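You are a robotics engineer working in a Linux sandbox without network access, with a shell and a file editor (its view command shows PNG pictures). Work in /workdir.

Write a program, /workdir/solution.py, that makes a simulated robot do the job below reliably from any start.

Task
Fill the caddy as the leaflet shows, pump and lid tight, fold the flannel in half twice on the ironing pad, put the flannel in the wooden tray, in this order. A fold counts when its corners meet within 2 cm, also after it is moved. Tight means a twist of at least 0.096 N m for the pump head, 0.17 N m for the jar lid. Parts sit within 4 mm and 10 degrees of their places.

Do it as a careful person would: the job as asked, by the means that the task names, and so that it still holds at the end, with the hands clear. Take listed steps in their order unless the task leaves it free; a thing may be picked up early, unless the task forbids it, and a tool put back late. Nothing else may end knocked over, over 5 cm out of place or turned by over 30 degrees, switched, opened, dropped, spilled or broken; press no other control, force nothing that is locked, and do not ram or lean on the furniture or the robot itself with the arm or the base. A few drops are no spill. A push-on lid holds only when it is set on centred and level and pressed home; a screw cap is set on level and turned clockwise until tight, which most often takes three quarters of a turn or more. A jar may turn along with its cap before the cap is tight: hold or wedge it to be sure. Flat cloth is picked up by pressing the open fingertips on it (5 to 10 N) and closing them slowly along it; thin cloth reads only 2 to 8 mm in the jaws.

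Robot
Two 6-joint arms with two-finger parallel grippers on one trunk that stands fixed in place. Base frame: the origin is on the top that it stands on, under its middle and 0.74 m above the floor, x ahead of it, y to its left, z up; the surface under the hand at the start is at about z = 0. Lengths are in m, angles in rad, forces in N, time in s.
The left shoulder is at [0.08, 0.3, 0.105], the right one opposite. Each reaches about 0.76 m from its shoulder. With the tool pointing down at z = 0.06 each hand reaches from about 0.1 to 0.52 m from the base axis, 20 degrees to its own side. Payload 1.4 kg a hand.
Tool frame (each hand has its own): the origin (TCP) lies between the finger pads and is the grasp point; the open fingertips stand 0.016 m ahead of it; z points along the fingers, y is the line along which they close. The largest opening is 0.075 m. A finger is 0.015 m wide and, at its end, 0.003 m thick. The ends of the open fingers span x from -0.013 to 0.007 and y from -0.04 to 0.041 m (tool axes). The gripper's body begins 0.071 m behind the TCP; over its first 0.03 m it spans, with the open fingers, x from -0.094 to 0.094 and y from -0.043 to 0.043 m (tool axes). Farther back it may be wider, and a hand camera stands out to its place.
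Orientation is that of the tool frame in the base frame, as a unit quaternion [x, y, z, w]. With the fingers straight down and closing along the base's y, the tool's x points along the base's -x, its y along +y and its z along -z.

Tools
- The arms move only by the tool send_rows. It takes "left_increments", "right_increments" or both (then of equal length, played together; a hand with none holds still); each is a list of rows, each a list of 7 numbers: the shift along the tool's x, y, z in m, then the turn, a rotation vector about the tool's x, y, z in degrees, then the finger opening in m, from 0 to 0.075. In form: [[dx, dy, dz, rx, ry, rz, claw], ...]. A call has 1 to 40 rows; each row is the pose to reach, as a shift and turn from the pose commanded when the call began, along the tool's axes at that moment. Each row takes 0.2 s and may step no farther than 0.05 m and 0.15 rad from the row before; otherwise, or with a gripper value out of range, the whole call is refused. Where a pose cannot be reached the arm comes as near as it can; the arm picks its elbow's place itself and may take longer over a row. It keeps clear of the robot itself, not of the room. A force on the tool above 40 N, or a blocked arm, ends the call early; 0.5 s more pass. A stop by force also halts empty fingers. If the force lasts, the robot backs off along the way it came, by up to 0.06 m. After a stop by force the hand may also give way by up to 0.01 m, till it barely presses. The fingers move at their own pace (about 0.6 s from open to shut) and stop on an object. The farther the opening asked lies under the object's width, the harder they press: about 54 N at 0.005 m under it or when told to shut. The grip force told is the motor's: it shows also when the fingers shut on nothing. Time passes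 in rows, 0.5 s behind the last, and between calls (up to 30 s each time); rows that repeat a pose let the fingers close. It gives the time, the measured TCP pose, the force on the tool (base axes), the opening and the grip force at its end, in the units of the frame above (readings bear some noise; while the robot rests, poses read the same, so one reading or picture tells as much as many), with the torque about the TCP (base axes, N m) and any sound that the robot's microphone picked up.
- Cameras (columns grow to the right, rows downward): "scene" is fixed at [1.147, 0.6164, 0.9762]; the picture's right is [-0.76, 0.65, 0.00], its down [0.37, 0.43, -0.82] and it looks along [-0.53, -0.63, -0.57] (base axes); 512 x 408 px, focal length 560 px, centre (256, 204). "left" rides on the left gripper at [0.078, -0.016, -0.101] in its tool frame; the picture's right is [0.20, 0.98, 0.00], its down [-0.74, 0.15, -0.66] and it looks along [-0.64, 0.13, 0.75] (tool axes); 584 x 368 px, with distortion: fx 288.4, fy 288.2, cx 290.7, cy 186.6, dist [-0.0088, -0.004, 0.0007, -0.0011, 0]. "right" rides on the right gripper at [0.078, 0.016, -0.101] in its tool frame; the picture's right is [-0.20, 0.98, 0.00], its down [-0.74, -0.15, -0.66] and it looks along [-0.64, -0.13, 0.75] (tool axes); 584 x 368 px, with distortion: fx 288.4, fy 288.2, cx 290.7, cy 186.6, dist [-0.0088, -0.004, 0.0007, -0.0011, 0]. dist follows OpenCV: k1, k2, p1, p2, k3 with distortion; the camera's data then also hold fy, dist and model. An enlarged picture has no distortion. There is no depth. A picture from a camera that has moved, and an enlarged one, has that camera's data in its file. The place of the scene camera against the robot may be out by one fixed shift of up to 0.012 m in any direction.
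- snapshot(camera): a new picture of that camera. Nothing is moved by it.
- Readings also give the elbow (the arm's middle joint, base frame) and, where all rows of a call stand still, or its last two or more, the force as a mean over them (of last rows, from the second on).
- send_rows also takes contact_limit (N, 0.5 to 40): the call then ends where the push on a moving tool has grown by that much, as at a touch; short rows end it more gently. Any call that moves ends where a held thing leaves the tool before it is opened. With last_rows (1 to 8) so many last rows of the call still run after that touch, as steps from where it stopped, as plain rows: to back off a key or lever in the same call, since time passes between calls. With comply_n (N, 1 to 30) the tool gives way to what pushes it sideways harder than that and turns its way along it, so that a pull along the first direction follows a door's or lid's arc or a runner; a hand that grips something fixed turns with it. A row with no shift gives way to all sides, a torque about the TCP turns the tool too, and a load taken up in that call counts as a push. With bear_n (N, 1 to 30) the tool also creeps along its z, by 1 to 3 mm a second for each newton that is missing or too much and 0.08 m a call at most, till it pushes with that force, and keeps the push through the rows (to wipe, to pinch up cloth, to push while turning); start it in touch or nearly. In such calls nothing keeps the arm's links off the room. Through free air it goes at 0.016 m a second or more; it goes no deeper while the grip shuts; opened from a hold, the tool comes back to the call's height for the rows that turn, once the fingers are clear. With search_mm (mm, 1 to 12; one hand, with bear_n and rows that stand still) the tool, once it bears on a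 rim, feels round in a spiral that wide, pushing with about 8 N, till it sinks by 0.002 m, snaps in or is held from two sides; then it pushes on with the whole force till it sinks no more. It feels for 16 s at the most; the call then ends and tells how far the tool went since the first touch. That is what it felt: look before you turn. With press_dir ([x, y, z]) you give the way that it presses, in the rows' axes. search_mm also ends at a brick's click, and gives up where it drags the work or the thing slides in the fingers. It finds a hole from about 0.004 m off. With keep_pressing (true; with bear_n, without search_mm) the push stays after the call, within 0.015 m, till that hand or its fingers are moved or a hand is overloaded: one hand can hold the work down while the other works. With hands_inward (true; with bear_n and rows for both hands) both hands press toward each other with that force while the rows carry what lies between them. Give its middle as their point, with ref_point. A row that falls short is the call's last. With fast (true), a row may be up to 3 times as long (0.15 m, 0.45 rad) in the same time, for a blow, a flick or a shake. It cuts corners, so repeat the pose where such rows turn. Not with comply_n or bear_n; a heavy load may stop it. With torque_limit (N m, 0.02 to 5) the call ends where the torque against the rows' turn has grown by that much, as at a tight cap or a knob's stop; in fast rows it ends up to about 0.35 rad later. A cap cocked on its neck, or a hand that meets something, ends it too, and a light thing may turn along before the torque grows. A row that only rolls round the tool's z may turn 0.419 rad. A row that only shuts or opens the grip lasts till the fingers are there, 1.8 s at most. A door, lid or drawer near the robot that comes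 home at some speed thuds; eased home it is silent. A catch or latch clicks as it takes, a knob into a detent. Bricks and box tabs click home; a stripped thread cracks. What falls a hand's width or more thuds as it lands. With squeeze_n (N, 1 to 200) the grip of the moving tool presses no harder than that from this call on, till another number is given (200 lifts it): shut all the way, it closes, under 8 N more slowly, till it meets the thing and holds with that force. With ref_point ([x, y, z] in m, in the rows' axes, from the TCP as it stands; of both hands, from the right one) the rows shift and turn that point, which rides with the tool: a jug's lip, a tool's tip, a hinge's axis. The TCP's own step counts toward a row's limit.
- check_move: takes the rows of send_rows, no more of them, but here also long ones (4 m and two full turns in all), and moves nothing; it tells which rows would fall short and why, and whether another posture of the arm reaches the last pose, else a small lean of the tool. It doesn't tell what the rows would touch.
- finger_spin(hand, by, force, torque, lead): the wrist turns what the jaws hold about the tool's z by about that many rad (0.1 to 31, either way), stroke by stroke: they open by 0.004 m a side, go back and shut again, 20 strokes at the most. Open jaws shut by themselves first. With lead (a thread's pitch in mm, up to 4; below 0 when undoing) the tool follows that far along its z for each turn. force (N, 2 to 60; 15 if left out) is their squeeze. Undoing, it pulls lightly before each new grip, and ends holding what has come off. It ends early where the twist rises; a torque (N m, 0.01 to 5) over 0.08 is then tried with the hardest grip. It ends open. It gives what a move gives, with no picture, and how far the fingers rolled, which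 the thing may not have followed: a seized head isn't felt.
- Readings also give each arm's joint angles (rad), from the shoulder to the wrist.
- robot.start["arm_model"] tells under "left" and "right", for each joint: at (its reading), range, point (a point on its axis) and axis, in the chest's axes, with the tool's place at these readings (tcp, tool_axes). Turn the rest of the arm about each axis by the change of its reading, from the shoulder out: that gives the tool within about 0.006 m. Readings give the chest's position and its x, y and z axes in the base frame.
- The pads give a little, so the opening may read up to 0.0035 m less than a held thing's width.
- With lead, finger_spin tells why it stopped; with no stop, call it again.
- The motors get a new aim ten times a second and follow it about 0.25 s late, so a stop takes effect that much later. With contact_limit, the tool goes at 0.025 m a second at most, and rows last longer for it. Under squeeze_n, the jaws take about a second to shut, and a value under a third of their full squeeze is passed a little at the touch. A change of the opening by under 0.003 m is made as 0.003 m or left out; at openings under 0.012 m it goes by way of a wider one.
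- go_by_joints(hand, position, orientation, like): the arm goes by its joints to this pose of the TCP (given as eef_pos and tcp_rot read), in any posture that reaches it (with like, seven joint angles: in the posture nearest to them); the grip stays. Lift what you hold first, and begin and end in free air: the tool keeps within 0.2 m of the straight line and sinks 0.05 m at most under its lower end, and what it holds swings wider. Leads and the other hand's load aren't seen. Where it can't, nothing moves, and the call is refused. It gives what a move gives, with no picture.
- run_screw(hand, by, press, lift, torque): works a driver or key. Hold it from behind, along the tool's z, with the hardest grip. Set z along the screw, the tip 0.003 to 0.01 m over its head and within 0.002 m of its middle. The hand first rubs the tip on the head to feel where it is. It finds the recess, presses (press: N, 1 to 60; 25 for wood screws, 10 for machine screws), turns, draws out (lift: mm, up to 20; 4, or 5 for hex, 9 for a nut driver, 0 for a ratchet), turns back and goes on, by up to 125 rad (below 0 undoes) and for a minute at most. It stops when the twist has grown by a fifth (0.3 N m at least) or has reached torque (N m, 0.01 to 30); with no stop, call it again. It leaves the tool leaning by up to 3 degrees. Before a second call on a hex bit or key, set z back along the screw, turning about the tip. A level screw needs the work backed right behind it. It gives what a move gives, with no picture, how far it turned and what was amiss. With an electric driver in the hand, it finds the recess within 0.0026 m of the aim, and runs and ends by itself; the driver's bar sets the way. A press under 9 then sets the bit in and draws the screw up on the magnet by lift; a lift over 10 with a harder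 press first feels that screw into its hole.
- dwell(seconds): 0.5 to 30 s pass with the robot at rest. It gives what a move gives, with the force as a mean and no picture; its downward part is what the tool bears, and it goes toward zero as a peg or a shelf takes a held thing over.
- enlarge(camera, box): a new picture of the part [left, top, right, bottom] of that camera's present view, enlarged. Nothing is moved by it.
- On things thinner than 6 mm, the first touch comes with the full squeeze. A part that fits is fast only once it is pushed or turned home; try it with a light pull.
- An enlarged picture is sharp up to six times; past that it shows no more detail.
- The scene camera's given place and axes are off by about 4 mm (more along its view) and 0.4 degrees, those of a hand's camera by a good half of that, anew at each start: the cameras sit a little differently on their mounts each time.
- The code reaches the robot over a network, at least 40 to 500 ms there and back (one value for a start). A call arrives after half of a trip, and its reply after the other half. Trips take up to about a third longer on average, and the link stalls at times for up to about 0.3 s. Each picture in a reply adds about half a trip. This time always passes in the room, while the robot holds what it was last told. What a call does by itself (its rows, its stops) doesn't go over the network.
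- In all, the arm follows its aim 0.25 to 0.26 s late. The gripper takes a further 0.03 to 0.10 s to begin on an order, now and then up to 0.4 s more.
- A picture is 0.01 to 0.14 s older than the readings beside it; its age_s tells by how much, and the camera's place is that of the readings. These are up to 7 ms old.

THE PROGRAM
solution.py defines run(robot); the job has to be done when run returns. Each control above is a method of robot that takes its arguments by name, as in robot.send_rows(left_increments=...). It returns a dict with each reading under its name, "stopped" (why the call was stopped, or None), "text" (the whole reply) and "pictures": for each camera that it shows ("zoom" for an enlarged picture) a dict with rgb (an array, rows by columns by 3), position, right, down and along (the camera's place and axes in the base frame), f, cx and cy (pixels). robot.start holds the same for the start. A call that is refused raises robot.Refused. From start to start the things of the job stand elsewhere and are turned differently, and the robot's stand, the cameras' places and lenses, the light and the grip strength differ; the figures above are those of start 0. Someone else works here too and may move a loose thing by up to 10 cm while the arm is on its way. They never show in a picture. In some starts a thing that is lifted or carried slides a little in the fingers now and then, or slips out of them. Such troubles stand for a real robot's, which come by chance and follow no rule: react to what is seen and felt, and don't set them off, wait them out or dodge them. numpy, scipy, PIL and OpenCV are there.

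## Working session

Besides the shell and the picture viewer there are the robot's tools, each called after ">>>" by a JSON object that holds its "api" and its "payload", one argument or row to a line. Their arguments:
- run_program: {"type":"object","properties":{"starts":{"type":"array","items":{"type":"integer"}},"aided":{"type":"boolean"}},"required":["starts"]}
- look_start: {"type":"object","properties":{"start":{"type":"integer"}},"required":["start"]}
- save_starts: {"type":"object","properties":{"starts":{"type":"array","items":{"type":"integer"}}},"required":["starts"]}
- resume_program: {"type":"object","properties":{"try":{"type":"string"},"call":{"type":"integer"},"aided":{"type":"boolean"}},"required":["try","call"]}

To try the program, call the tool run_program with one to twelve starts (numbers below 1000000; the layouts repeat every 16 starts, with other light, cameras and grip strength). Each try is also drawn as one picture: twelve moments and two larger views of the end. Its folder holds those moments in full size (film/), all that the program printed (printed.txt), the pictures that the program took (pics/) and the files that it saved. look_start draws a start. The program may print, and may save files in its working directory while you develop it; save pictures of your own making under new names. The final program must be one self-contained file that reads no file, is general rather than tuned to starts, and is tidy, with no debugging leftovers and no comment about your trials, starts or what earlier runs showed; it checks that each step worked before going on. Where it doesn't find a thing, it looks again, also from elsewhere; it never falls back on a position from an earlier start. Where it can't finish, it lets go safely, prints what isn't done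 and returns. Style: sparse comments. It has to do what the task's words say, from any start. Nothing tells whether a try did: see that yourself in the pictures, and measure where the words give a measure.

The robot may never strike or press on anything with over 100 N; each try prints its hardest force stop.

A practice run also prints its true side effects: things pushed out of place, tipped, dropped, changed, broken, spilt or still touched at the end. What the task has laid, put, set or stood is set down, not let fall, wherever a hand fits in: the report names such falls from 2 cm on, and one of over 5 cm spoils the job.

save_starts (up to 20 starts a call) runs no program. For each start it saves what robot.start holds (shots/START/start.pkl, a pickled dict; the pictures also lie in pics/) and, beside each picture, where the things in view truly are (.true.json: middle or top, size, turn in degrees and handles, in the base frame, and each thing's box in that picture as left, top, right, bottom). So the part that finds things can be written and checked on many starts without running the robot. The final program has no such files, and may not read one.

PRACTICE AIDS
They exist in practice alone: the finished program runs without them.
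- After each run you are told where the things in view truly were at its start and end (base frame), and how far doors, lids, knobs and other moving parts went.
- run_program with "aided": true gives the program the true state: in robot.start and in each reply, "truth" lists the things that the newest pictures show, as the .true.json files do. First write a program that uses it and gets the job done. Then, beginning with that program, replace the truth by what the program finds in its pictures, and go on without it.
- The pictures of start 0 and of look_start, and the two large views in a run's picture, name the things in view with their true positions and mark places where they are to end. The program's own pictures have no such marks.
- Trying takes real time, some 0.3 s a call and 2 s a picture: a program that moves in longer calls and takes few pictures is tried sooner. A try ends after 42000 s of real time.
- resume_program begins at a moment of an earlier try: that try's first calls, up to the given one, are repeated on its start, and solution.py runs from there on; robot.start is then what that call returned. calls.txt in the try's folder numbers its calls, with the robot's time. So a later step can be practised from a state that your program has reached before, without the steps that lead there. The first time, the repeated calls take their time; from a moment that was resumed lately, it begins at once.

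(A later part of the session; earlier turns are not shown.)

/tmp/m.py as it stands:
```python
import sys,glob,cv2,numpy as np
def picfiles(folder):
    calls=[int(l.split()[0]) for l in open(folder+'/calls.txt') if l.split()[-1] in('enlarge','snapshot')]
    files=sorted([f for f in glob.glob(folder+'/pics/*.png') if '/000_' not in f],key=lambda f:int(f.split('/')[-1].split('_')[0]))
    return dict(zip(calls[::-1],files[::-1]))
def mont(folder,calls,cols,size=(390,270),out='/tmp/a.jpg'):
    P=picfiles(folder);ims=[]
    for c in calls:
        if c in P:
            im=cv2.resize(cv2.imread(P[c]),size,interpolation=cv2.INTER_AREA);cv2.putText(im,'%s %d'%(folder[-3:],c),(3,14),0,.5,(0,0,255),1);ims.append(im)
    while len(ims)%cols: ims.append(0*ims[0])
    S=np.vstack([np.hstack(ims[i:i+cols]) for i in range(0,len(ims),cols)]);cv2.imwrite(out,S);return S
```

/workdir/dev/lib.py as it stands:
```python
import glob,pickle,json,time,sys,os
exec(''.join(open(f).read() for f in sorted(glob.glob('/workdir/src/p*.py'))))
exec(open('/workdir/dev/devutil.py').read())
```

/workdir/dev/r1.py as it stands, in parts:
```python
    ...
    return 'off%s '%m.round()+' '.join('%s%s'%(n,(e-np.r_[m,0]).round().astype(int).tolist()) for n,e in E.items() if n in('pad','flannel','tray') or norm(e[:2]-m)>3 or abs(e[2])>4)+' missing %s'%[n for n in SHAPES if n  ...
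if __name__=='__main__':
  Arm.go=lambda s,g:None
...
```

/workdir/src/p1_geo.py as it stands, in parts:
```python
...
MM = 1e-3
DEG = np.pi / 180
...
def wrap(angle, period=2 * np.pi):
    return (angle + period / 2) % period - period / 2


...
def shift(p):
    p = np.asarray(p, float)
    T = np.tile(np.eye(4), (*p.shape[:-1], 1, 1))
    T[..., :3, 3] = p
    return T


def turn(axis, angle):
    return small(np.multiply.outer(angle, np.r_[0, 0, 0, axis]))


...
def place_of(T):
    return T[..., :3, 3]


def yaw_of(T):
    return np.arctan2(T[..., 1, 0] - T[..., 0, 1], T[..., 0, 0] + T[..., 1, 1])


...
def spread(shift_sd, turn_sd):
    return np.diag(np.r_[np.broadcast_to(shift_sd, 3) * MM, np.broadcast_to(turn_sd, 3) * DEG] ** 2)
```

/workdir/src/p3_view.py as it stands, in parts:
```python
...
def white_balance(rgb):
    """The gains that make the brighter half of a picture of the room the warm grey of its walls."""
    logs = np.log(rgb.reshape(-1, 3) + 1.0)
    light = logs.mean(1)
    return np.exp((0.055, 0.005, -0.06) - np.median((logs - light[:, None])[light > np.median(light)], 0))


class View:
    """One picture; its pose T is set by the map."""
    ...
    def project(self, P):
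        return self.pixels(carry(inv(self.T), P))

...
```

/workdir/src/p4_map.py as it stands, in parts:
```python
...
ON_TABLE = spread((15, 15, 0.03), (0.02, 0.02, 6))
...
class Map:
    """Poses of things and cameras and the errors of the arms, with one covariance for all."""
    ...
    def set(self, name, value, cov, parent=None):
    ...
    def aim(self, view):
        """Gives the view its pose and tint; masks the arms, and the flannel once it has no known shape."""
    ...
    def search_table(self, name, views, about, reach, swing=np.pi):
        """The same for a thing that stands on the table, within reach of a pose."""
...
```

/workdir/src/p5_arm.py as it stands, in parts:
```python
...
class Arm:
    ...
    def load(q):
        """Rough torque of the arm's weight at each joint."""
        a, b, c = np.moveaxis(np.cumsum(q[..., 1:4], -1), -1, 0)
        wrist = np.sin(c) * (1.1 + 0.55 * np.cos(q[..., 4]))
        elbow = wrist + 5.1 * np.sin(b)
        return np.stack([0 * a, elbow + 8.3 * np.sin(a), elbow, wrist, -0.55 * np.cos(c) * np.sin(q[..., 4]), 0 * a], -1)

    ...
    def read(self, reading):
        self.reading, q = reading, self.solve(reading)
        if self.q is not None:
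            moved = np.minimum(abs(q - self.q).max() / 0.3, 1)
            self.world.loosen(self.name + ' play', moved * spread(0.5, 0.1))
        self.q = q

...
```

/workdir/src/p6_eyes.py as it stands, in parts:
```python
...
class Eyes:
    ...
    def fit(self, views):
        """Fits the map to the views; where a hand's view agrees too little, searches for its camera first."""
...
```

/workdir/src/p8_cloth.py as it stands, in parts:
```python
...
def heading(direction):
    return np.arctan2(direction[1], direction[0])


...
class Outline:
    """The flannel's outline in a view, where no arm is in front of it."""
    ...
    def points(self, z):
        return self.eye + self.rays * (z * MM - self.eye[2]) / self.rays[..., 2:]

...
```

View /tmp/a.jpg

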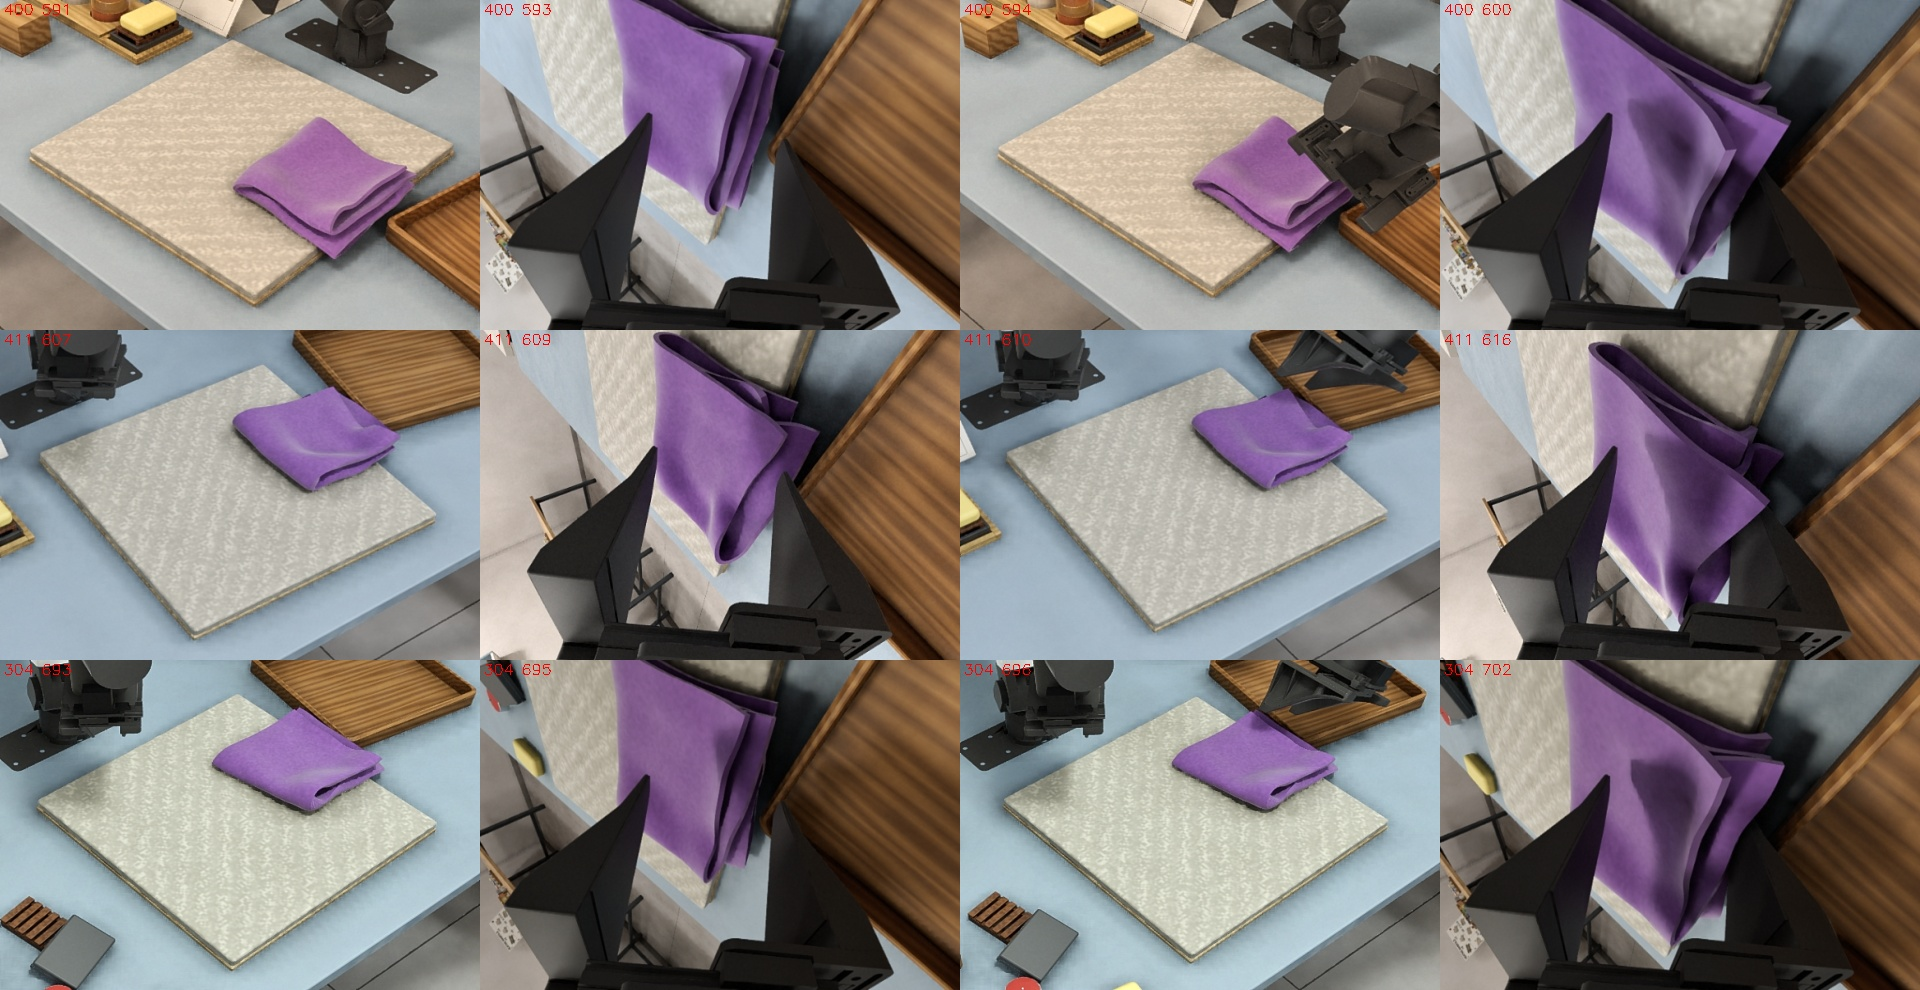

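```bash
cd /workdir; ls runs/056_start400 runs/056_start400/pics | head -30; cat runs/056_start400/printed.txt; cat src/p3_view.py; grep -n "def state_of" -A40 dev/devutil.py
```

```text
runs/056_start400:
calls.txt
film
film.png
pics
printed.txt
solution.py

runs/056_start400/pics:
000_left.json
000_left.png
000_right.json
000_right.png
000_scene.json
000_scene.png
001_zoom.json
001_zoom.png
002_zoom.json
002_zoom.png
005_zoom.json
005_zoom.png
006_right.json
006_right.png
007_scene.json
007_scene.png
010_zoom.json
010_zoom.png
011_right.json
011_right.png
013_zoom.json
# ---------------------------------------------------------------- pictures

def lens_pose(picture):
    axes = np.c_[picture['right'], picture['down'], picture['along']]
    return frame(Rotation.from_matrix(axes), picture['position'])


def white_balance(rgb):
    """The gains that make the brighter half of a picture of the room the warm grey of its walls."""
    logs = np.log(rgb.reshape(-1, 3) + 1.0)
    light = logs.mean(1)
    return np.exp((0.055, 0.005, -0.06) - np.median((logs - light[:, None])[light > np.median(light)], 0))


class View:
    """One picture; its pose T is set by the map."""

    def __init__(self, picture, camera, gains=1):
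        self.camera, self.rgb, self.T = camera, np.minimum(picture['rgb'] * gains, 255), lens_pose(picture)
        self.f = np.array([picture['f'], picture.get('fy', picture['f'])])
        self.centre = np.array([picture['cx'], picture['cy']]) - 0.5
        self.dist = np.array(picture.get('dist', np.zeros(5)), float)
        self.image = cv2.GaussianBlur(np.log(self.rgb.astype(np.float32) + 40), (0, 0), 0.7)
        self.size = np.array(self.rgb.shape[1::-1])
        self.mask = self.covered = np.zeros(self.rgb.shape[:2], bool)
        self.ridges, self.tint = {}, np.zeros(3)

    @cached_property
    def purple(self):
        return np.minimum(self.image[..., 0], self.image[..., 2]) - self.image[..., 1]

    @cached_property
    def cloth(self):
        """The pixels on and next to the flannel."""
        patch = cv2.morphologyEx((self.purple > 0.07).astype(np.uint8), cv2.MORPH_OPEN, np.ones((3, 3)))
        return cv2.dilate(patch, np.ones((7, 7))) > 0

    def pixels(self, P):
        """Pixels of points in the camera's own frame."""
        x = P[..., :2] / np.maximum(P[..., 2:], 1e-3)
        if self.dist.any():
            k1, k2, p1, p2 = self.dist[:4]
            u, v = x[..., :1], x[..., 1:]
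            r = np.minimum(u * u + v * v, 3)
            skew = np.concatenate([2 * p1 * u * v + p2 * (r + 2 * u * u), p1 * (r + 2 * v * v) + 2 * p2 * u * v], -1)
            x = x * (1 + k1 * r + k2 * r * r) + skew * (r < 3)
        return x * self.f + self.centre

    def project(self, P):
        return self.pixels(carry(inv(self.T), P))

    def holds(self, uv):
        return ((uv > 3) & (uv < self.size - 4)).all(-1)

    def shows(self, uv):
        return self.holds(uv) & ~self.look_up(self.mask, uv)

    def look_up(self, layer, uv):
        u, v = np.moveaxis(np.clip(np.round(uv), 0, self.size - 1).astype(int), -1, 0)
        return layer[v, u]

    def cover(self, pieces, margin):
        """The pixels that convex pieces, grown by a margin, take up."""
        covered = np.zeros(self.mask.shape, np.uint8)
        for corners in pieces:
            P = carry(inv(self.T), corners)
            if P[:, 2].min() > 0.02:
                hull = cv2.convexHull(np.round(self.pixels(P)).astype(np.int32))
                cv2.fillConvexPoly(covered, hull, 1)
                cv2.polylines(covered, [hull], True, 1, max(1, int(3 + 2 * margin * self.f[0] / P[:, 2].max())))
        return covered > 0

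    def find_edges(self, uv, normal, span):
        """Offset along each normal to the likeliest edge within span pixels, and its strength."""
        offsets = np.arange(-2 * span - 2, 2 * span + 3) / 2
        across = uv[:, None] + normal[:, None] * offsets[:, None]
        along = normal[:, None, ::-1] * [1.2, -1.2]
        profile = sum(cv2.remap(self.image, (across + k * along).astype(np.float32), None, cv2.INTER_LINEAR,
                                borderMode=cv2.BORDER_REPLICATE) for k in (-1, 0, 1)) / 3
        slope = norm(profile[:, 2:] - profile[:, :-2], axis=-1)
        left, middle, right, offsets = slope[:, :-2], slope[:, 1:-1], slope[:, 2:], offsets[2:-2]
        merit = (middle >= left) * (middle > right) * np.sqrt(middle) * np.exp(-(offsets / span) ** 2)
        best = np.arange(len(uv)), merit.argmax(1)
        a, b, c = left[best], middle[best], right[best]
        offset = offsets[best[1]] + np.clip(0.25 * (a - c) / np.minimum(a - 2 * b + c, -1e-6), -0.5, 0.5)
        return offset, (merit[best] > 0) * np.clip((b - 0.015) / 0.06, 0, 1)

    def ridge(self, blur):
        """Per pixel and direction: how much there is an edge near it that runs that way."""
        if blur not in self.ridges:
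            gx, gy = (cv2.Sobel(self.image, -1, *order) / 8 for order in ((1, 0), (0, 1)))
            slopes = np.stack([norm(gy * np.cos(a) - gx * np.sin(a), axis=2) for a in np.arange(8) * np.pi / 8], -1)
            sharp = np.clip(slopes - np.roll(slopes, 4, -1), 0, None).astype(np.float32)
            sharp = cv2.dilate(sharp / (sharp + 0.03), np.ones((2 * blur - 1,) * 2, np.uint8))
            self.ridges[blur] = cv2.GaussianBlur(sharp, (0, 0), 0.8 * blur)
        return self.ridges[blur]

    def likeness(self, colour, uv):
        gap = self.look_up(self.image, uv) - colour - self.tint
        light = gap.mean(-1, keepdims=True)
        return np.exp(-0.5 * ((light[..., 0] / 0.35) ** 2 + (norm(gap - light, axis=-1) / 0.13) ** 2))

    def average(self, values, uv, weights):
        shown = weights * self.shows(uv)
        return (values * shown).sum(-1) / (0.6 * shown.sum(-1) + 0.4 * weights.sum(-1) + 1e-9)

    def colour_evidence(self, shape, T):
        """Whether the shape's colour shows at each of the poses T (in the camera's frame), and not all round it."""
        uv = self.pixels(carry(T, shape.patches))
        angles = np.arange(10) * np.pi / 5
        halo = self.pixels(carry(T, shape.middle[None]) + 1.1 * shape.size * np.c_[np.cos(angles), np.sin(angles), 0 * angles])
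        inside = self.average(2 * self.likeness(shape.colour, uv) - 0.6, uv, np.ones(uv.shape[:-1]))
        return inside - 0.7 * (self.shows(halo) * self.likeness(shape.colour, halo)).mean(-1)

    def edge_evidence(self, shape, T, blur, index):
        eyes = place_of(inv(T))
        P, facing = shape.outline(eyes, index), shape.facing(eyes)[:, index]
        uv = self.pixels(carry(T, P))
        run = self.pixels(carry(T, P + shape.tangents[index] * MM)) - uv
        way = np.round(np.arctan2(run[..., 1], run[..., 0]) * 8 / np.pi).astype(int) % 8
        edge = np.take_along_axis(self.look_up(self.ridge(blur), uv), way[..., None], -1)[..., 0]
        return self.average(2 * edge - 0.6, uv, facing)


def anneal(rate, guesses, step, blurs=(4, 4, 3, 3, 2, 2, 1, 1, 1)):
    """Random search for the best guess, on ever sharper edges and in ever smaller steps."""
    for i, blur in enumerate(blurs):
        best = guesses[np.argsort(-rate(guesses, blur))[:int(8 + 90 * 0.55 ** i)]]
        guesses = np.vstack([best, step(best[np.arange(300) % len(best)], 0.7 ** i)])
    merit = rate(guesses, blurs[-1])
    return guesses[merit.argmax()], merit.max()


32:def state_of(eyes):
33-    w=eyes.world
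34-    return dict(world={k:v for k,v in vars(w).items() if k!='arms'},eyes={k:v for k,v in vars(eyes).items() if k not in('robot','world','whole')},
35-        arms={n:{k:({a:b for a,b in v.items() if a!='pictures'} if k=='reply' else v) for k,v in vars(a).items() if k not in('robot','world','body_skin')} for n,a in w.arms.items()})
36-def rebuild(d,robot=None,whole=None):
37-    w=Map();vars(w).update(d['world'])
38-    e=Eyes.__new__(Eyes);vars(e).update(d['eyes'],robot=robot,world=w,whole=whole and View(whole,'scene'))
39-    for n,v in d['arms'].items():
40-        a=Arm.__new__(Arm);vars(a).update(v,robot=robot,world=w,body_skin=np.vstack([skin(p,14) for p in hand_pieces(1 if n=='right' else -1)]));w.arms[n]=a
41-    return w,e,w.arms['right'],w.arms['left']
42-def load_look(folder,k):
43-    d=pickle.load(open('%s/look%03d.pkl'%(folder,k),'rb'));w,e,R,L=rebuild(d['state'])
44-    vs=[]
45-    for c,p in d['views']:
46-        calls=[int(l.split()[0]) for l in open(folder+'/calls.txt') if l.split()[-1] in('enlarge','snapshot')]
47-        files=sorted([f for f in glob.glob(folder+'/pics/*.png') if '/000_' not in f],key=lambda f:int(f.split('/')[-1].split('_')[0]))
48-        fs=[files[calls.index(p['call'])-len(calls)]] if 'call' in p else [folder+'/pics/000_%s.png'%c.split()[0]]
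49-        p['rgb']=cv2.imread(fs[0])[:,:,::-1];vs.append(View(p,c))
50-    return w,e,R,L,vs,d['truth']
```

```bash
cd /workdir; cat src/p6_eyes.py; cat dev/replay.py
```

```text
# ---------------------------------------------------------------- looking

# In the leaflet's order; mm and N. A part sinks into its base by depth, the last stretch (rim) as a close fit.
# The fingertips hold it at grip over its foot. A cap's seat is where its thread begins.
Part = namedtuple('Part', 'base seat depth rim grip widths squeeze')
PARTS = {
    'bottle': Part('caddy', (0, WELLS[0], 6), 12, 12, 40, [50], 200),
    'pump': Part('bottle', (0, 0, 92), 53, 6, 4, [30.6], 200),
    'jar': Part('caddy', (0, WELLS[1], 6), 12, 12, 18, [50], 200),
    'lid': Part('jar', (0, 0, 37.5), 4.5, 4.5, 3.5, [52], 200),
    'holder': Part('caddy', (0, WELLS[2], 6), 12, 12, 17, [50], 200),
    'dish': Part('caddy', (0, 101.7, 6), 7, 7, 10.3, [55], 200),
    'rest': Part('dish', (0, 0, 10.5), 5.5, 5.5, 9.5, [45], 200),
    'tealight': Part('holder', (0, 0, 26), 7, 7, 11.3, [38], 12),
    'soap': Part('rest', (0, 0, 16), 0, 0, 4, [42, 65], 15),
    'shade': Part('holder', (0, 0, 27), 14, 6, 26, [51], 25)}
LOOSE = ['bottle', 'lid', 'dish', 'rest', 'holder', 'tealight', 'jar', 'soap', 'block', 'shade']
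SURE = 0.55


def seat_of(name):
    """The part's place in its base's frame."""
    return shift(np.array(PARTS[name].seat) * MM) @ turn(Z, 90 * DEG * (name == 'dish'))


class Eyes:
    """Takes pictures and keeps the map up to date with them."""

    def __init__(self, robot, world):
        self.robot, self.world, self.strictness = robot, world, 0
        self.gains = white_balance(robot.start['pictures']['scene']['rgb'])
        self.whole = View(robot.start['pictures']['scene'], 'scene', self.gains)
        world.set('scene', self.whole.T, spread(8, 0.4))

    def zoom(self, points):
        self.whole.T = self.world['scene']
        uv = self.whole.project(np.array(points))
        half = max((np.ptp(uv, axis=0) / self.whole.size).max(), 1 / 6) * self.whole.size / 2
        half = np.minimum(half, self.whole.size / 2)
        middle = np.clip((uv.min(0) + uv.max(0)) / 2, half, self.whole.size - half)
        reply = self.robot.enlarge(camera='scene', box=np.r_[middle - half, middle + half].tolist())
        return View(reply['pictures']['zoom'], 'scene', self.gains)

    def around(self, T, reach, height=0.06):
        return self.zoom(place_of(T) + [[x, y, z] for x in (-reach, reach) for y in (-reach, reach) for z in (0, height)])

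    def scene(self):
        return View(self.robot.snapshot(camera='scene')['pictures']['scene'], 'scene', self.gains)

    def bench(self):
        """The caddy and the parts in front of it."""
        middle = place_of(self.world['caddy']) * [1, 1, 0]
        points = [place_of(self.world[name]) for name in LOOSE if name in self.world.things]
        if len(points) < len(LOOSE):
            points += [middle + (0.29, y, 0) for y in (-0.15, 0.15)]
        points += [middle + (0, y, 0) for y in (-0.1, 0.1)]
        return self.zoom([p + corner for p in points for corner in ((0.05, 0.05, 0), (0.05, -0.05, 0), (-0.05, 0.05, 0.06),
                                                                    (-0.05, -0.05, 0.06))])

    def hand(self, arm):
        picture = self.robot.snapshot(camera=arm.name)['pictures'][arm.name]
        arm.read(lens_pose(picture) @ inv(arm.mount))
        return View(picture, arm.lens)

    @staticmethod
    def agreement(views, names):
        """The share of the visible edge points of these things that lie on edges, and how much of them is visible."""
        matches = [view.match[name] for view in views for name in names if name in view.match]
        count = sum(map(len, matches))
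        return sum(m.sum() for m in matches) / max(count, 1), count / sum(len(SHAPES[name].points) for name in names)

    def fit(self, views):
        """Fits the map to the views; where a hand's view agrees too little, searches for its camera first."""
        world, state = self.world, self.world.state()
        best = state, None
        world.fit(views)
        for arm, view in ((arm, view) for arm in world.arms.values() for view in views if view.camera == arm.lens):
            fixed = [name for name in world.things if name not in (arm.held, 'leaflet')]
            for bar, play, gain in ((self.strictness, 0, 0), (0.55, 1, 0.05)):
                merit = self.agreement([view], fixed)[0]
                if merit < bar:
                    world.restore(state)
                    world.loosen(arm.name + ' play', play * spread(2, 0.7))
                    trial = world.state(), world.align(view)
                    world.fit(views, trial[1])
                    if self.agreement([view], fixed)[0] > merit + gain:
                        best = trial
                    else:
                        world.restore(best[0])
                        world.fit(views, best[1])

    def look(self, views, touched=None):
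        """Updates the map, doubting most what was just touched; returns the things that were moved on the table."""
        world, moved = self.world, []
        if touched == 'caddy':
            world.loosen(touched, spread((2, 2, 0), (0, 0, 0.7)))
        for name in world.things:
            world.loosen(name, spread(0.7, 1) if world.parent[name] in world.arms else spread((0.1, 0.1, 0), (0, 0, 0.05)))
        before = world.state()
        self.fit(views)
        for name in world.things:
            was, parent, (share, seen) = world.value[name], world.parent[name], self.agreement(views, [name])
            pressed = touched and parent in world.arms
            if parent in world.arms and seen > 0.12 and share < (0.62 if pressed else 0.9):
                guesses = self.slides(name, views, *((1.5, 15) if pressed else (9, 4)))
            elif not parent and (name != 'leaflet' or 'caddy' in moved) and self.missed(views, name):
                guesses = self.shifts(name, views)
            elif name == touched and parent and seen > 0.1 and share < 0.85:
                guesses = self.perches(name, views)
            elif name == 'caddy' and seen > 0.1 and share < (0.8 if touched else 0.65):
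                guesses = [world.search_table(name, views, world[name], 0.025, 0.12)[0]]
            else:
                continue
            for T in guesses:
                world.restore(before)
                world.set(name, T, spread(1.5, 2) if parent else spread((3, 3, 0.03), (0.02, 0.02, 4)), parent)
                trial = world.state()
                self.fit(views)
                now, shown = self.agreement(views, [name])
                if now * min(1.3 * shown / seen, 1) > max(share + (0.24 if pressed else 0.08), 0.5):
                    before, share = trial, now
            if guesses:
                world.restore(before)
                self.fit(views)
                if not parent and norm(between(was, world.value[name]) * np.repeat((1, 0.02), 3)) > 4 * MM:
                    moved.append(name)
        return moved

    def missed(self, views, name):
        """Whether the views ought to show the thing and don't."""
        bar = 0.7 if name in ('pad', 'tray') else 0.45
        limits = [(bar, 0.15) if view.camera == 'scene' else (0.3, 0.35) for view in views]
        found = [self.agreement([view], [name]) for view in views]
        return self.agreement(views, [name])[0] < bar and any(
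            share < most and seen > least for (share, seen), (most, least) in zip(found, limits))

    def shifts(self, name, views):
        """Where a thing that was moved on the table may be now."""
        world, swing = self.world, 0.5 if name in ('flannel', 'caddy', 'leaflet') else np.pi
        return [world.search_table(name, views, world[name], reach, swing)[0] for reach in (0.02, 0.12)]

    def perches(self, name, views):
        """Where a part may have stayed on its base's rim, level or leaning with one edge down in its seat."""
        world, T, rim = self.world, self.world[name], PARTS[name].rim * MM
        twists = RANDOM.normal(size=(1500, 6)) * (2 * MM, 2 * MM, 0, 3 * DEG, 3 * DEG, 2 * DEG)
        radius, ways = PARTS[name].widths[0] * MM / 2, turn(Z, RANDOM.uniform(0, 7, 1500))[:, :3, 0]
        spans = RANDOM.uniform(1.1, 2, (1500, 1)) * radius
        leans = shift((spans - radius) * ways) @ small(np.c_[0 * ways, np.cross(Z, ways) * np.arctan(rim / spans)])
        guesses = np.vstack([raised(T, RANDOM.uniform(0, rim, 1500)) @ small(twists), T @ leans @ shift(-radius * ways)])
        T = world.search(name, views, guesses, np.repeat((0.7 * MM, DEG), 3))[0]
        return [inv(world[world.parent[name]]) @ T] * int(T[2, 3] > world[name][2, 3] + 1.5 * MM)

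    def slides(self, name, views, slide, pivot):
        """Other poses in the hand that the views allow, in case the part has slid (mm) or pivoted (degrees) between the fingers."""
        world, shape = self.world, SHAPES[name]
        draws = RANDOM.normal(size=(3000, 3)) * (np.arange(3000) > 0)[:, None]
        twists = draws[:, [0, 0, 1, 0, 2, 0]] * (slide * MM, 0, slide * MM, 0, pivot * DEG, 0)
        poses = shift(TIP) @ small(twists) @ shift(-TIP) @ world.value[name]
        index = slice(None, None, max(1, len(shape.points) // 100))
        merit = sum(view.edge_evidence(shape, inv(view.T) @ world[world.parent[name]] @ poses, 1, index) for view in views)
        merit -= 0.03 * (draws[:, :2] ** 2).sum(1)
        marks, least, found = carry(poses, shape.points[index][::10]), merit[0] - 0.05, [0]
        while len(found) < 4:
            merit[norm(marks - marks[found[-1]], axis=-1).mean(1) < 3.5 * MM] = -np.inf
            if merit.max() < least:
                break
            found.append(merit.argmax())
        return list(poses[found[1:]])

    def find(self, name, views, about, reach, swing=np.pi, sure=SURE):
        T, merit = self.world.search_table(name, views, about, reach, swing)
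        if merit > sure:
            self.world.set(name, T, ON_TABLE)
        return merit > sure

    def find_on_caddy(self, name, views):
        """Looks for a part that has come down on one of the caddy's levels."""
        world, shape = self.world, SHAPES[name]
        twists = RANDOM.uniform(-1, 1, (9000, 6)) * [0.045, 0.135, 0, 0, 0, np.pi]
        spots = raised(small(twists)[:, None], np.array([6, 13, 18]) * MM)
        free = (SHAPES['caddy'].distance(carry(spots, shape.patches * [0.9, 0.9, 0] + 2 * MM * Z)) > -MM).all(-1)
        guesses = world['caddy'] @ spots[np.arange(len(free)), free.argmax(1)]
        T, merit = world.search(name, views, guesses, (4 * MM, 4 * MM, 2 * MM, 0.12, 0.12, 0.15))
        if merit > SURE * len(views) ** 0.5:
            world.set(name, T, spread(3, 4))

    def find_nozzle(self, views, turns):
        """The pump may have lagged behind the fingers; its chrome nozzle shows as streaks along its axis."""
        self.look(views)
        poses, merit = self.world['pump'] @ turn(Z, turns), 0
        axis = carry(poses, np.arange(11, 28)[:, None] * MM * X + 35.5 * MM * Z)
        for view in views:
            side = unit(np.cross(poses[:, :3, 0], axis[:, 8] - place_of(view.T)))
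            uv = view.project(axis[:, :, None] + side[:, None, None] * np.arange(-9, 10)[:, None] * MM / 2)
            strip = cv2.remap(view.image, uv.reshape(len(poses), -1, 2).astype(np.float32), None, cv2.INTER_LINEAR)
            strip, shown = strip.reshape(*uv.shape[:-1], 3), view.shows(uv)[:, 1:-1, 1:-1, None]
            across, along = (shown * slope / (norm(slope, axis=-1, keepdims=True) + 0.1) for slope in (
                strip[:, 1:-1, 2:] - strip[:, 1:-1, :-2], (strip[:, 2:, 1:-1] - strip[:, :-2, 1:-1]) / 2))
            merit += (norm(across.mean(1), axis=-1) - 0.7 * norm(along, axis=-1).mean(1)).mean(1)
        self.world.put('pump', poses[merit.argmax()], spread(0.5, (0.3, 0.3, 1)), 'bottle')

    def find_fingers(self, arm, view):
        """Learns from the open fingers how the hand's camera sits on its mount."""
        world = self.world
        fingers, sd = inv(world.value[arm.lens]) @ arm.fingers(np.eye(4), arm.width), np.diag(LENS_DOUBT) ** 0.5

        def rate(twists, blur):
            back = inv(small(twists))
            return sum(view.edge_evidence(FINGER_EDGES, back @ T, blur, slice(None)) for T in fingers) - 0.01 * ((twists / sd) ** 2).sum(1)

        def step(twists, scale):
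            return twists + RANDOM.normal(size=twists.shape) * sd * scale / 3

        twist = anneal(rate, RANDOM.normal(size=(1500, 6)) * sd * [1.5, 1.5, 1.5, 0, 0, 0], step)[0]
        world.value[arm.lens] = world.value[arm.lens] @ small(twist)

    def find_caddy(self):
        world = self.world
        for reach in (0.25, 0.25, 0.4, 0.4, 0.6, 0.6):
            T = world.search_table('caddy', [self.whole], shift([0.25, -0.55, 0]), reach)[0]
            close = self.around(T, 0.16, 0.02)
            guesses = T @ turn(Z, np.pi * (np.arange(200) % 2)) @ small(RANDOM.normal(size=(200, 6)) * [3, 3, 0, 0, 0, 10] * MM)
            T, merit = world.search('caddy', [close], guesses, (4 * MM, 4 * MM, 0, 0, 0, 0.02))
            if merit > 0.4:
                world.set('caddy', T, ON_TABLE)
                world.fit([self.whole, close])
                return
            self.whole = self.scene()
        raise Trouble('the caddy is not in sight')

    def find_furniture(self, *views):
        world, anywhere = self.world, shift([0.25, -0.1, 0])
        if 'flannel' not in world.things:
            self.find('flannel', views[:1], anywhere, 0.5, 0.5)
        if 'pad' not in world.things and 'flannel' in world.things:
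            self.find('pad', views[:1], world['flannel'], 0.04, 0.2, 0.3)
        if 'tray' not in world.things:
            self.find('tray', views[:1], anywhere, 0.5)
        self.find_leaflet(views)

    def find_leaflet(self, views):
        """It stands behind the caddy, where the arm may hide one of its ends, so that each new sight of it counts."""
        world = self.world
        behind = world['caddy'] @ shift(-0.21 * X)
        if 'leaflet' not in world.things:
            world.set('leaflet', behind, ON_TABLE)
        T, merit = world.search_table('leaflet', views, behind, 0.11, 0.3)
        known = world.search('leaflet', views, world['leaflet'][None], np.zeros(6))[1]
        if merit > max(known + 0.02, SURE * len(views) ** 0.5):
            world.set('leaflet', T, ON_TABLE)

    def find_parts(self, views):
        world = self.world
        for name in LOOSE:
            if name not in world.things:
                self.find(name, views, shift(0.1 * X) @ world['caddy'], 0.35, sure=SURE * len(views) ** 0.5)
        if 'block' in world.things and 'pump' not in world.things:
            ahead = wrap(yaw_of(world['block']), np.pi / 2) - yaw_of(world['block'])
            world.set('pump', shift(54 * MM * Z) @ turn(Z, ahead), spread(0.7, (0.3, 0.3, 3)), 'block')

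    def forget_doubtful(self, views):
        for name in LOOSE:
            if name in self.world.things and any(share < 0.42 and seen > 0.2 for share, seen in (
                    self.agreement([view], [name]) for view in views)):
                self.world.forget(name)


exec(open('/workdir/dev/lib.py').read())
exec(open('/tmp/m.py').read())
class Replay:
    class Refused(Exception): pass
    def __init__(s,folder,st):
        s.start=pickle.load(open(f'/workdir/shots/{st}/start.pkl','rb'));s.P=picfiles(folder);s.calls=sorted(s.P);s.i=0;s.arms=None
    def pic(s,c):
        j=json.load(open(s.P[c][:-3]+'json'));j['rgb']=cv2.imread(s.P[c])[:,:,::-1];return j
    def nxt(s,kind):
        while kind not in s.P[s.calls[s.i]].split('/')[-1]: s.i+=1
        s.i+=1;return s.pic(s.calls[s.i-1])
    def enlarge(s,camera,box): return {'pictures':{'zoom':s.nxt('zoom')}}
    def snapshot(s,camera): return {'pictures':{camera:s.nxt(camera)}}
def setup(folder,st):
    r=Replay(folder,st);w=Map();e=Eyes(r,w);R=Arm(r,'right',w);L=Arm(r,'left',w)
    R.go=lambda T:R.read(R.frames(R.joints(T)[0])[-1])
    return r,w,e,R,L
def report(w,st):
    P=truth_poses(json.load(open(f'/workdir/shots/{st}/pics/000_scene.true.json'))['things'])
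    for n in w.things:
        if n in P: print('  %-8s'%n,(place_of(w[n])*1e3).round(),'err',((place_of(w[n])-place_of(P[n]))*1e3).round(),round(wrap(yaw_of(w[n])-yaw_of(P[n]),SHAPES[n].period or 1e-9)/DEG,1))
        else: print('  %-8s'%n,(place_of(w[n])*1e3).round(),round(yaw_of(w[n])/DEG))
```

```bash
cd /workdir; cat > /tmp/ov.py <<'E'
exec(open('/workdir/dev/lib.py').read())
exec(open('/tmp/m.py').read())
from multiprocessing import Pool
def pic(P,c):
    j=json.load(open(P[c][:-3]+'json'));j['rgb']=cv2.imread(P[c])[:,:,::-1];return j
def one(f):
    P=picfiles(f);cs=sorted(P);kind=''.join(P[c].split('_')[-1][0] for c in cs)
    i=kind.rfind('rszzrzrzzlzzrszzlz')
    if i<0: return f+' none',None
    gains=white_balance(cv2.imread(f+'/pics/000_scene.png')[:,:,::-1])
    j=kind.rfind('rszzrzrzlzlz',0,i)
    out=f[-3:];ims=[]
    w=Map();T=None
    for tag,c,z in (('flat',cs[j+3],25),('F1',cs[i+3],28),('F2',cs[i+15],30)):
        v=View(pic(P,c),'scene',gains)
        if T is None:
            w.set('scene',v.T,spread(0.01,0.001));w.aim(v)
            T,m=w.search_table('pad',[v],shift([.3,-.25,0]),.15,.5);w.set('pad',T,ON_TABLE)
        w.fit([v]);T=w['pad'];w.aim(v)
        u=turn(Z,wrap(yaw_of(T),np.pi/2))[:3,0];vv=np.cross(Z,u)
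        Q=(Outline(v).points(z)[0]-place_of(T))@np.c_[u,vv]*1000
        lo,hi=Q[:,0].min(),Q[:,0].max()
        e=[Q[abs(Q[:,0]-(lo+s*(hi-lo)))<5,1].max()-164.5 for s in (.12,.3,.5,.8)]
        out+=' %s %s'%(tag,np.round(e).astype(int))
        # top view
        g=np.stack(np.meshgrid(np.arange(220,-170,-1.),np.arange(180,-180,-1.)),-1)*MM
        W=place_of(T)*[1,1,0]+g[...,:1]*vv+g[...,1:]*u+z*MM*Z
        im=cv2.remap(v.picture['rgb'] if hasattr(v,'picture') else v.rgb.astype(np.uint8),v.project(W).astype(np.float32),None,cv2.INTER_LINEAR)[:,:,::-1].copy()
        cv2.putText(im,f[-3:]+tag,(3,14),0,.5,(0,0,255),1);ims.append(im)
    return out+' pad yaw %.0f'%(heading(u)/DEG),ims
if __name__=='__main__':
    fs=sorted(glob.glob('runs/056_start*')+glob.glob('runs/052_start*'))
    R=Pool(8).map(one,fs)
    for o,_ in R: print(o)
    pickle.dump(dict(zip(fs,R)),open('/tmp/ov.pkl','wb'))
E
nproc; time python /tmp/ov.py
```

```text
2multiprocessing.pool.RemoteTraceback: 
"""
Traceback (most recent call last):
  File "/tmp/ov.py", line 21, in one
    Q=(Outline(v).points(z)[0]-place_of(T))@np.c_[u,vv]*1000
       ~~~~~~~^^^
  File "<string>", line 1936, in __init__
  File "<string>", line 430, in look_up
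TypeError: 'bool' object is not subscriptable
"""

The above exception was the direct cause of the following exception:

Traceback (most recent call last):
  File "/tmp/ov.py", line 33, in <module>
    R=Pool(8).map(one,fs)
TypeError: 'bool' object is not subscriptable

real	0m6.646s
user	0m11.686s
sys	0m1.030s
```

```bash
cd /workdir; grep -n "def aim" -A16 src/p4_map.py; sed -i 's/w.fit(\[v\]);T=w\[.pad.\];w.aim(v)/w.fit([v]);T=w["pad"];w.aim(v);v.covered=v.mask\&False/; s/Pool(8)/Pool(2)/' /tmp/ov.py; time python /tmp/ov.py
```

```text
90:    def aim(self, view):
91-        """Gives the view its pose and tint; masks the arms, and the flannel once it has no known shape."""
92-        view.T, view.covered = self[view.camera], False
93-        for arm in self.arms.values():
94-            own = view.camera == arm.lens
95-            doubt = 2 * self.cov[self.slot[arm.lens]][2].max() ** 0.5 if own else 0.8 * np.trace(self.doubt(arm.name)[:3, :3]) ** 0.5
96-            view.covered = view.covered | view.cover(arm.pieces(own), 2 * MM + doubt)
97-        view.mask = view.covered | view.cloth & ('flannel' not in self.things)
98-        tints = [np.zeros((8, 3))]
99-        for name in self.things:
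100-            uv = view.project(carry(self[name], SHAPES[name].patches))
101-            tints.append(view.look_up(view.image, uv[view.shows(uv)]) - SHAPES[name].colour)
102-        view.tint = np.median(np.vstack(tints), 0)
103-
104-    def in_sight(self, view):
105-        """Per thing, the edge points that nothing hides."""
106-        poses = {name: self[name] for name in self.things}
300 flat [-23 -18 -15 -19] F1 [32 25 26 24] F2 [28 26 26 32] pad yaw 1
301 flat [-20 -14 -12 -16] F1 [38 28 35 42] F2 [35 31 32 37] pad yaw -1
302 flat [-90 -22 -19 -23] F1 [31 20 20 22] F2 [24 25 24 27] pad yaw 2
runs/052_start303 none
304 flat [-25 -20 -17 -22] F1 [32 28 32 27] F2 [33 30 29 32] pad yaw 1
305 flat [-25 -20 -16 -21] F1 [20 20 25 43] F2 [12 14 23 35] pad yaw 5
306 flat [-26 -16 -13 -17] F1 [30 27 29 38] F2 [27 25 28 37] pad yaw 1
307 flat [-26 -20 -17 -21] F1 [23 20 23 43] F2 [ 2 25 26 35] pad yaw -0
308 flat [-26 -20 -17 -21] F1 [31 25 24 27] F2 [25 25 24 25] pad yaw -3
309 flat [-25 -20 -17 -21] F1 [37 23 23 23] F2 [40 37 36 53] pad yaw 1
310 flat [-27 -22 -18 -24] F1 [15 21 22 29] F2 [ 9 11 14 22] pad yaw -1
runs/052_start311 none
400 flat [-28 -23 -19 -24] F1 [21 27 27 33] F2 [ 7 18 21 25] pad yaw 2
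401 flat [-20 -14  -8 -14] F1 [56 31 25 20] F2 [45 43 39 52] pad yaw 6
402 flat [-23 -17 -14 -17] F1 [33 32 34 42] F2 [31 28 27 41] pad yaw 1
403 flat [-26 -21 -17 -22] F1 [20 25 26 32] F2 [16 19 22 30] pad yaw -0
404 flat [-27 -21 -18 -22] F1 [31 23 21 20] F2 [22 19 20 26] pad yaw -2
405 flat [-27 -21 -18 -23] F1 [26 23 23 26] F2 [21 19 19 18] pad yaw 1
406 flat [-24 -19 -16 -21] F1 [30 26 25 25] F2 [35 31 30 27] pad yaw -0
407 flat [-19 -12  -9 -14] F1 [65 41 50 41] F2 [78 78 79 34] pad yaw 1
408 flat [-27 -22 -19 -24] F1 [24 26 27 28] F2 [19 20 19 20] pad yaw -0
409 flat [-26 -21 -17 -22] F1 [32 20 21 18] F2 [27 26 29 29] pad yaw 4
410 flat [-24 -19 -16 -20] F1 [31 27 28 28] F2 [32 30 28 29] pad yaw -0
411 flat [-27 -21 -18 -23] F1 [23 22 24 23] F2 [39 41 43 46] pad yaw -2
real	0m6.877s
user	0m12.134s
sys	0m0.939s
```

```bash
cd /workdir; python - <<'E'
import pickle,cv2,numpy as np
D=pickle.load(open('/tmp/ov.pkl','rb'))
def g(n): return [v for k,v in D.items() if k.endswith(str(n))][0][1]
rows=[]
for grp in ((400,411,304,402,405,408),(401,403,300,307,308,410)):
    for k in (1,2): rows.append(np.hstack([g(n)[k][80:360,:330] for n in grp]))
cv2.imwrite('/tmp/a.jpg',np.vstack(rows))
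E
```

```text
(no output)
```

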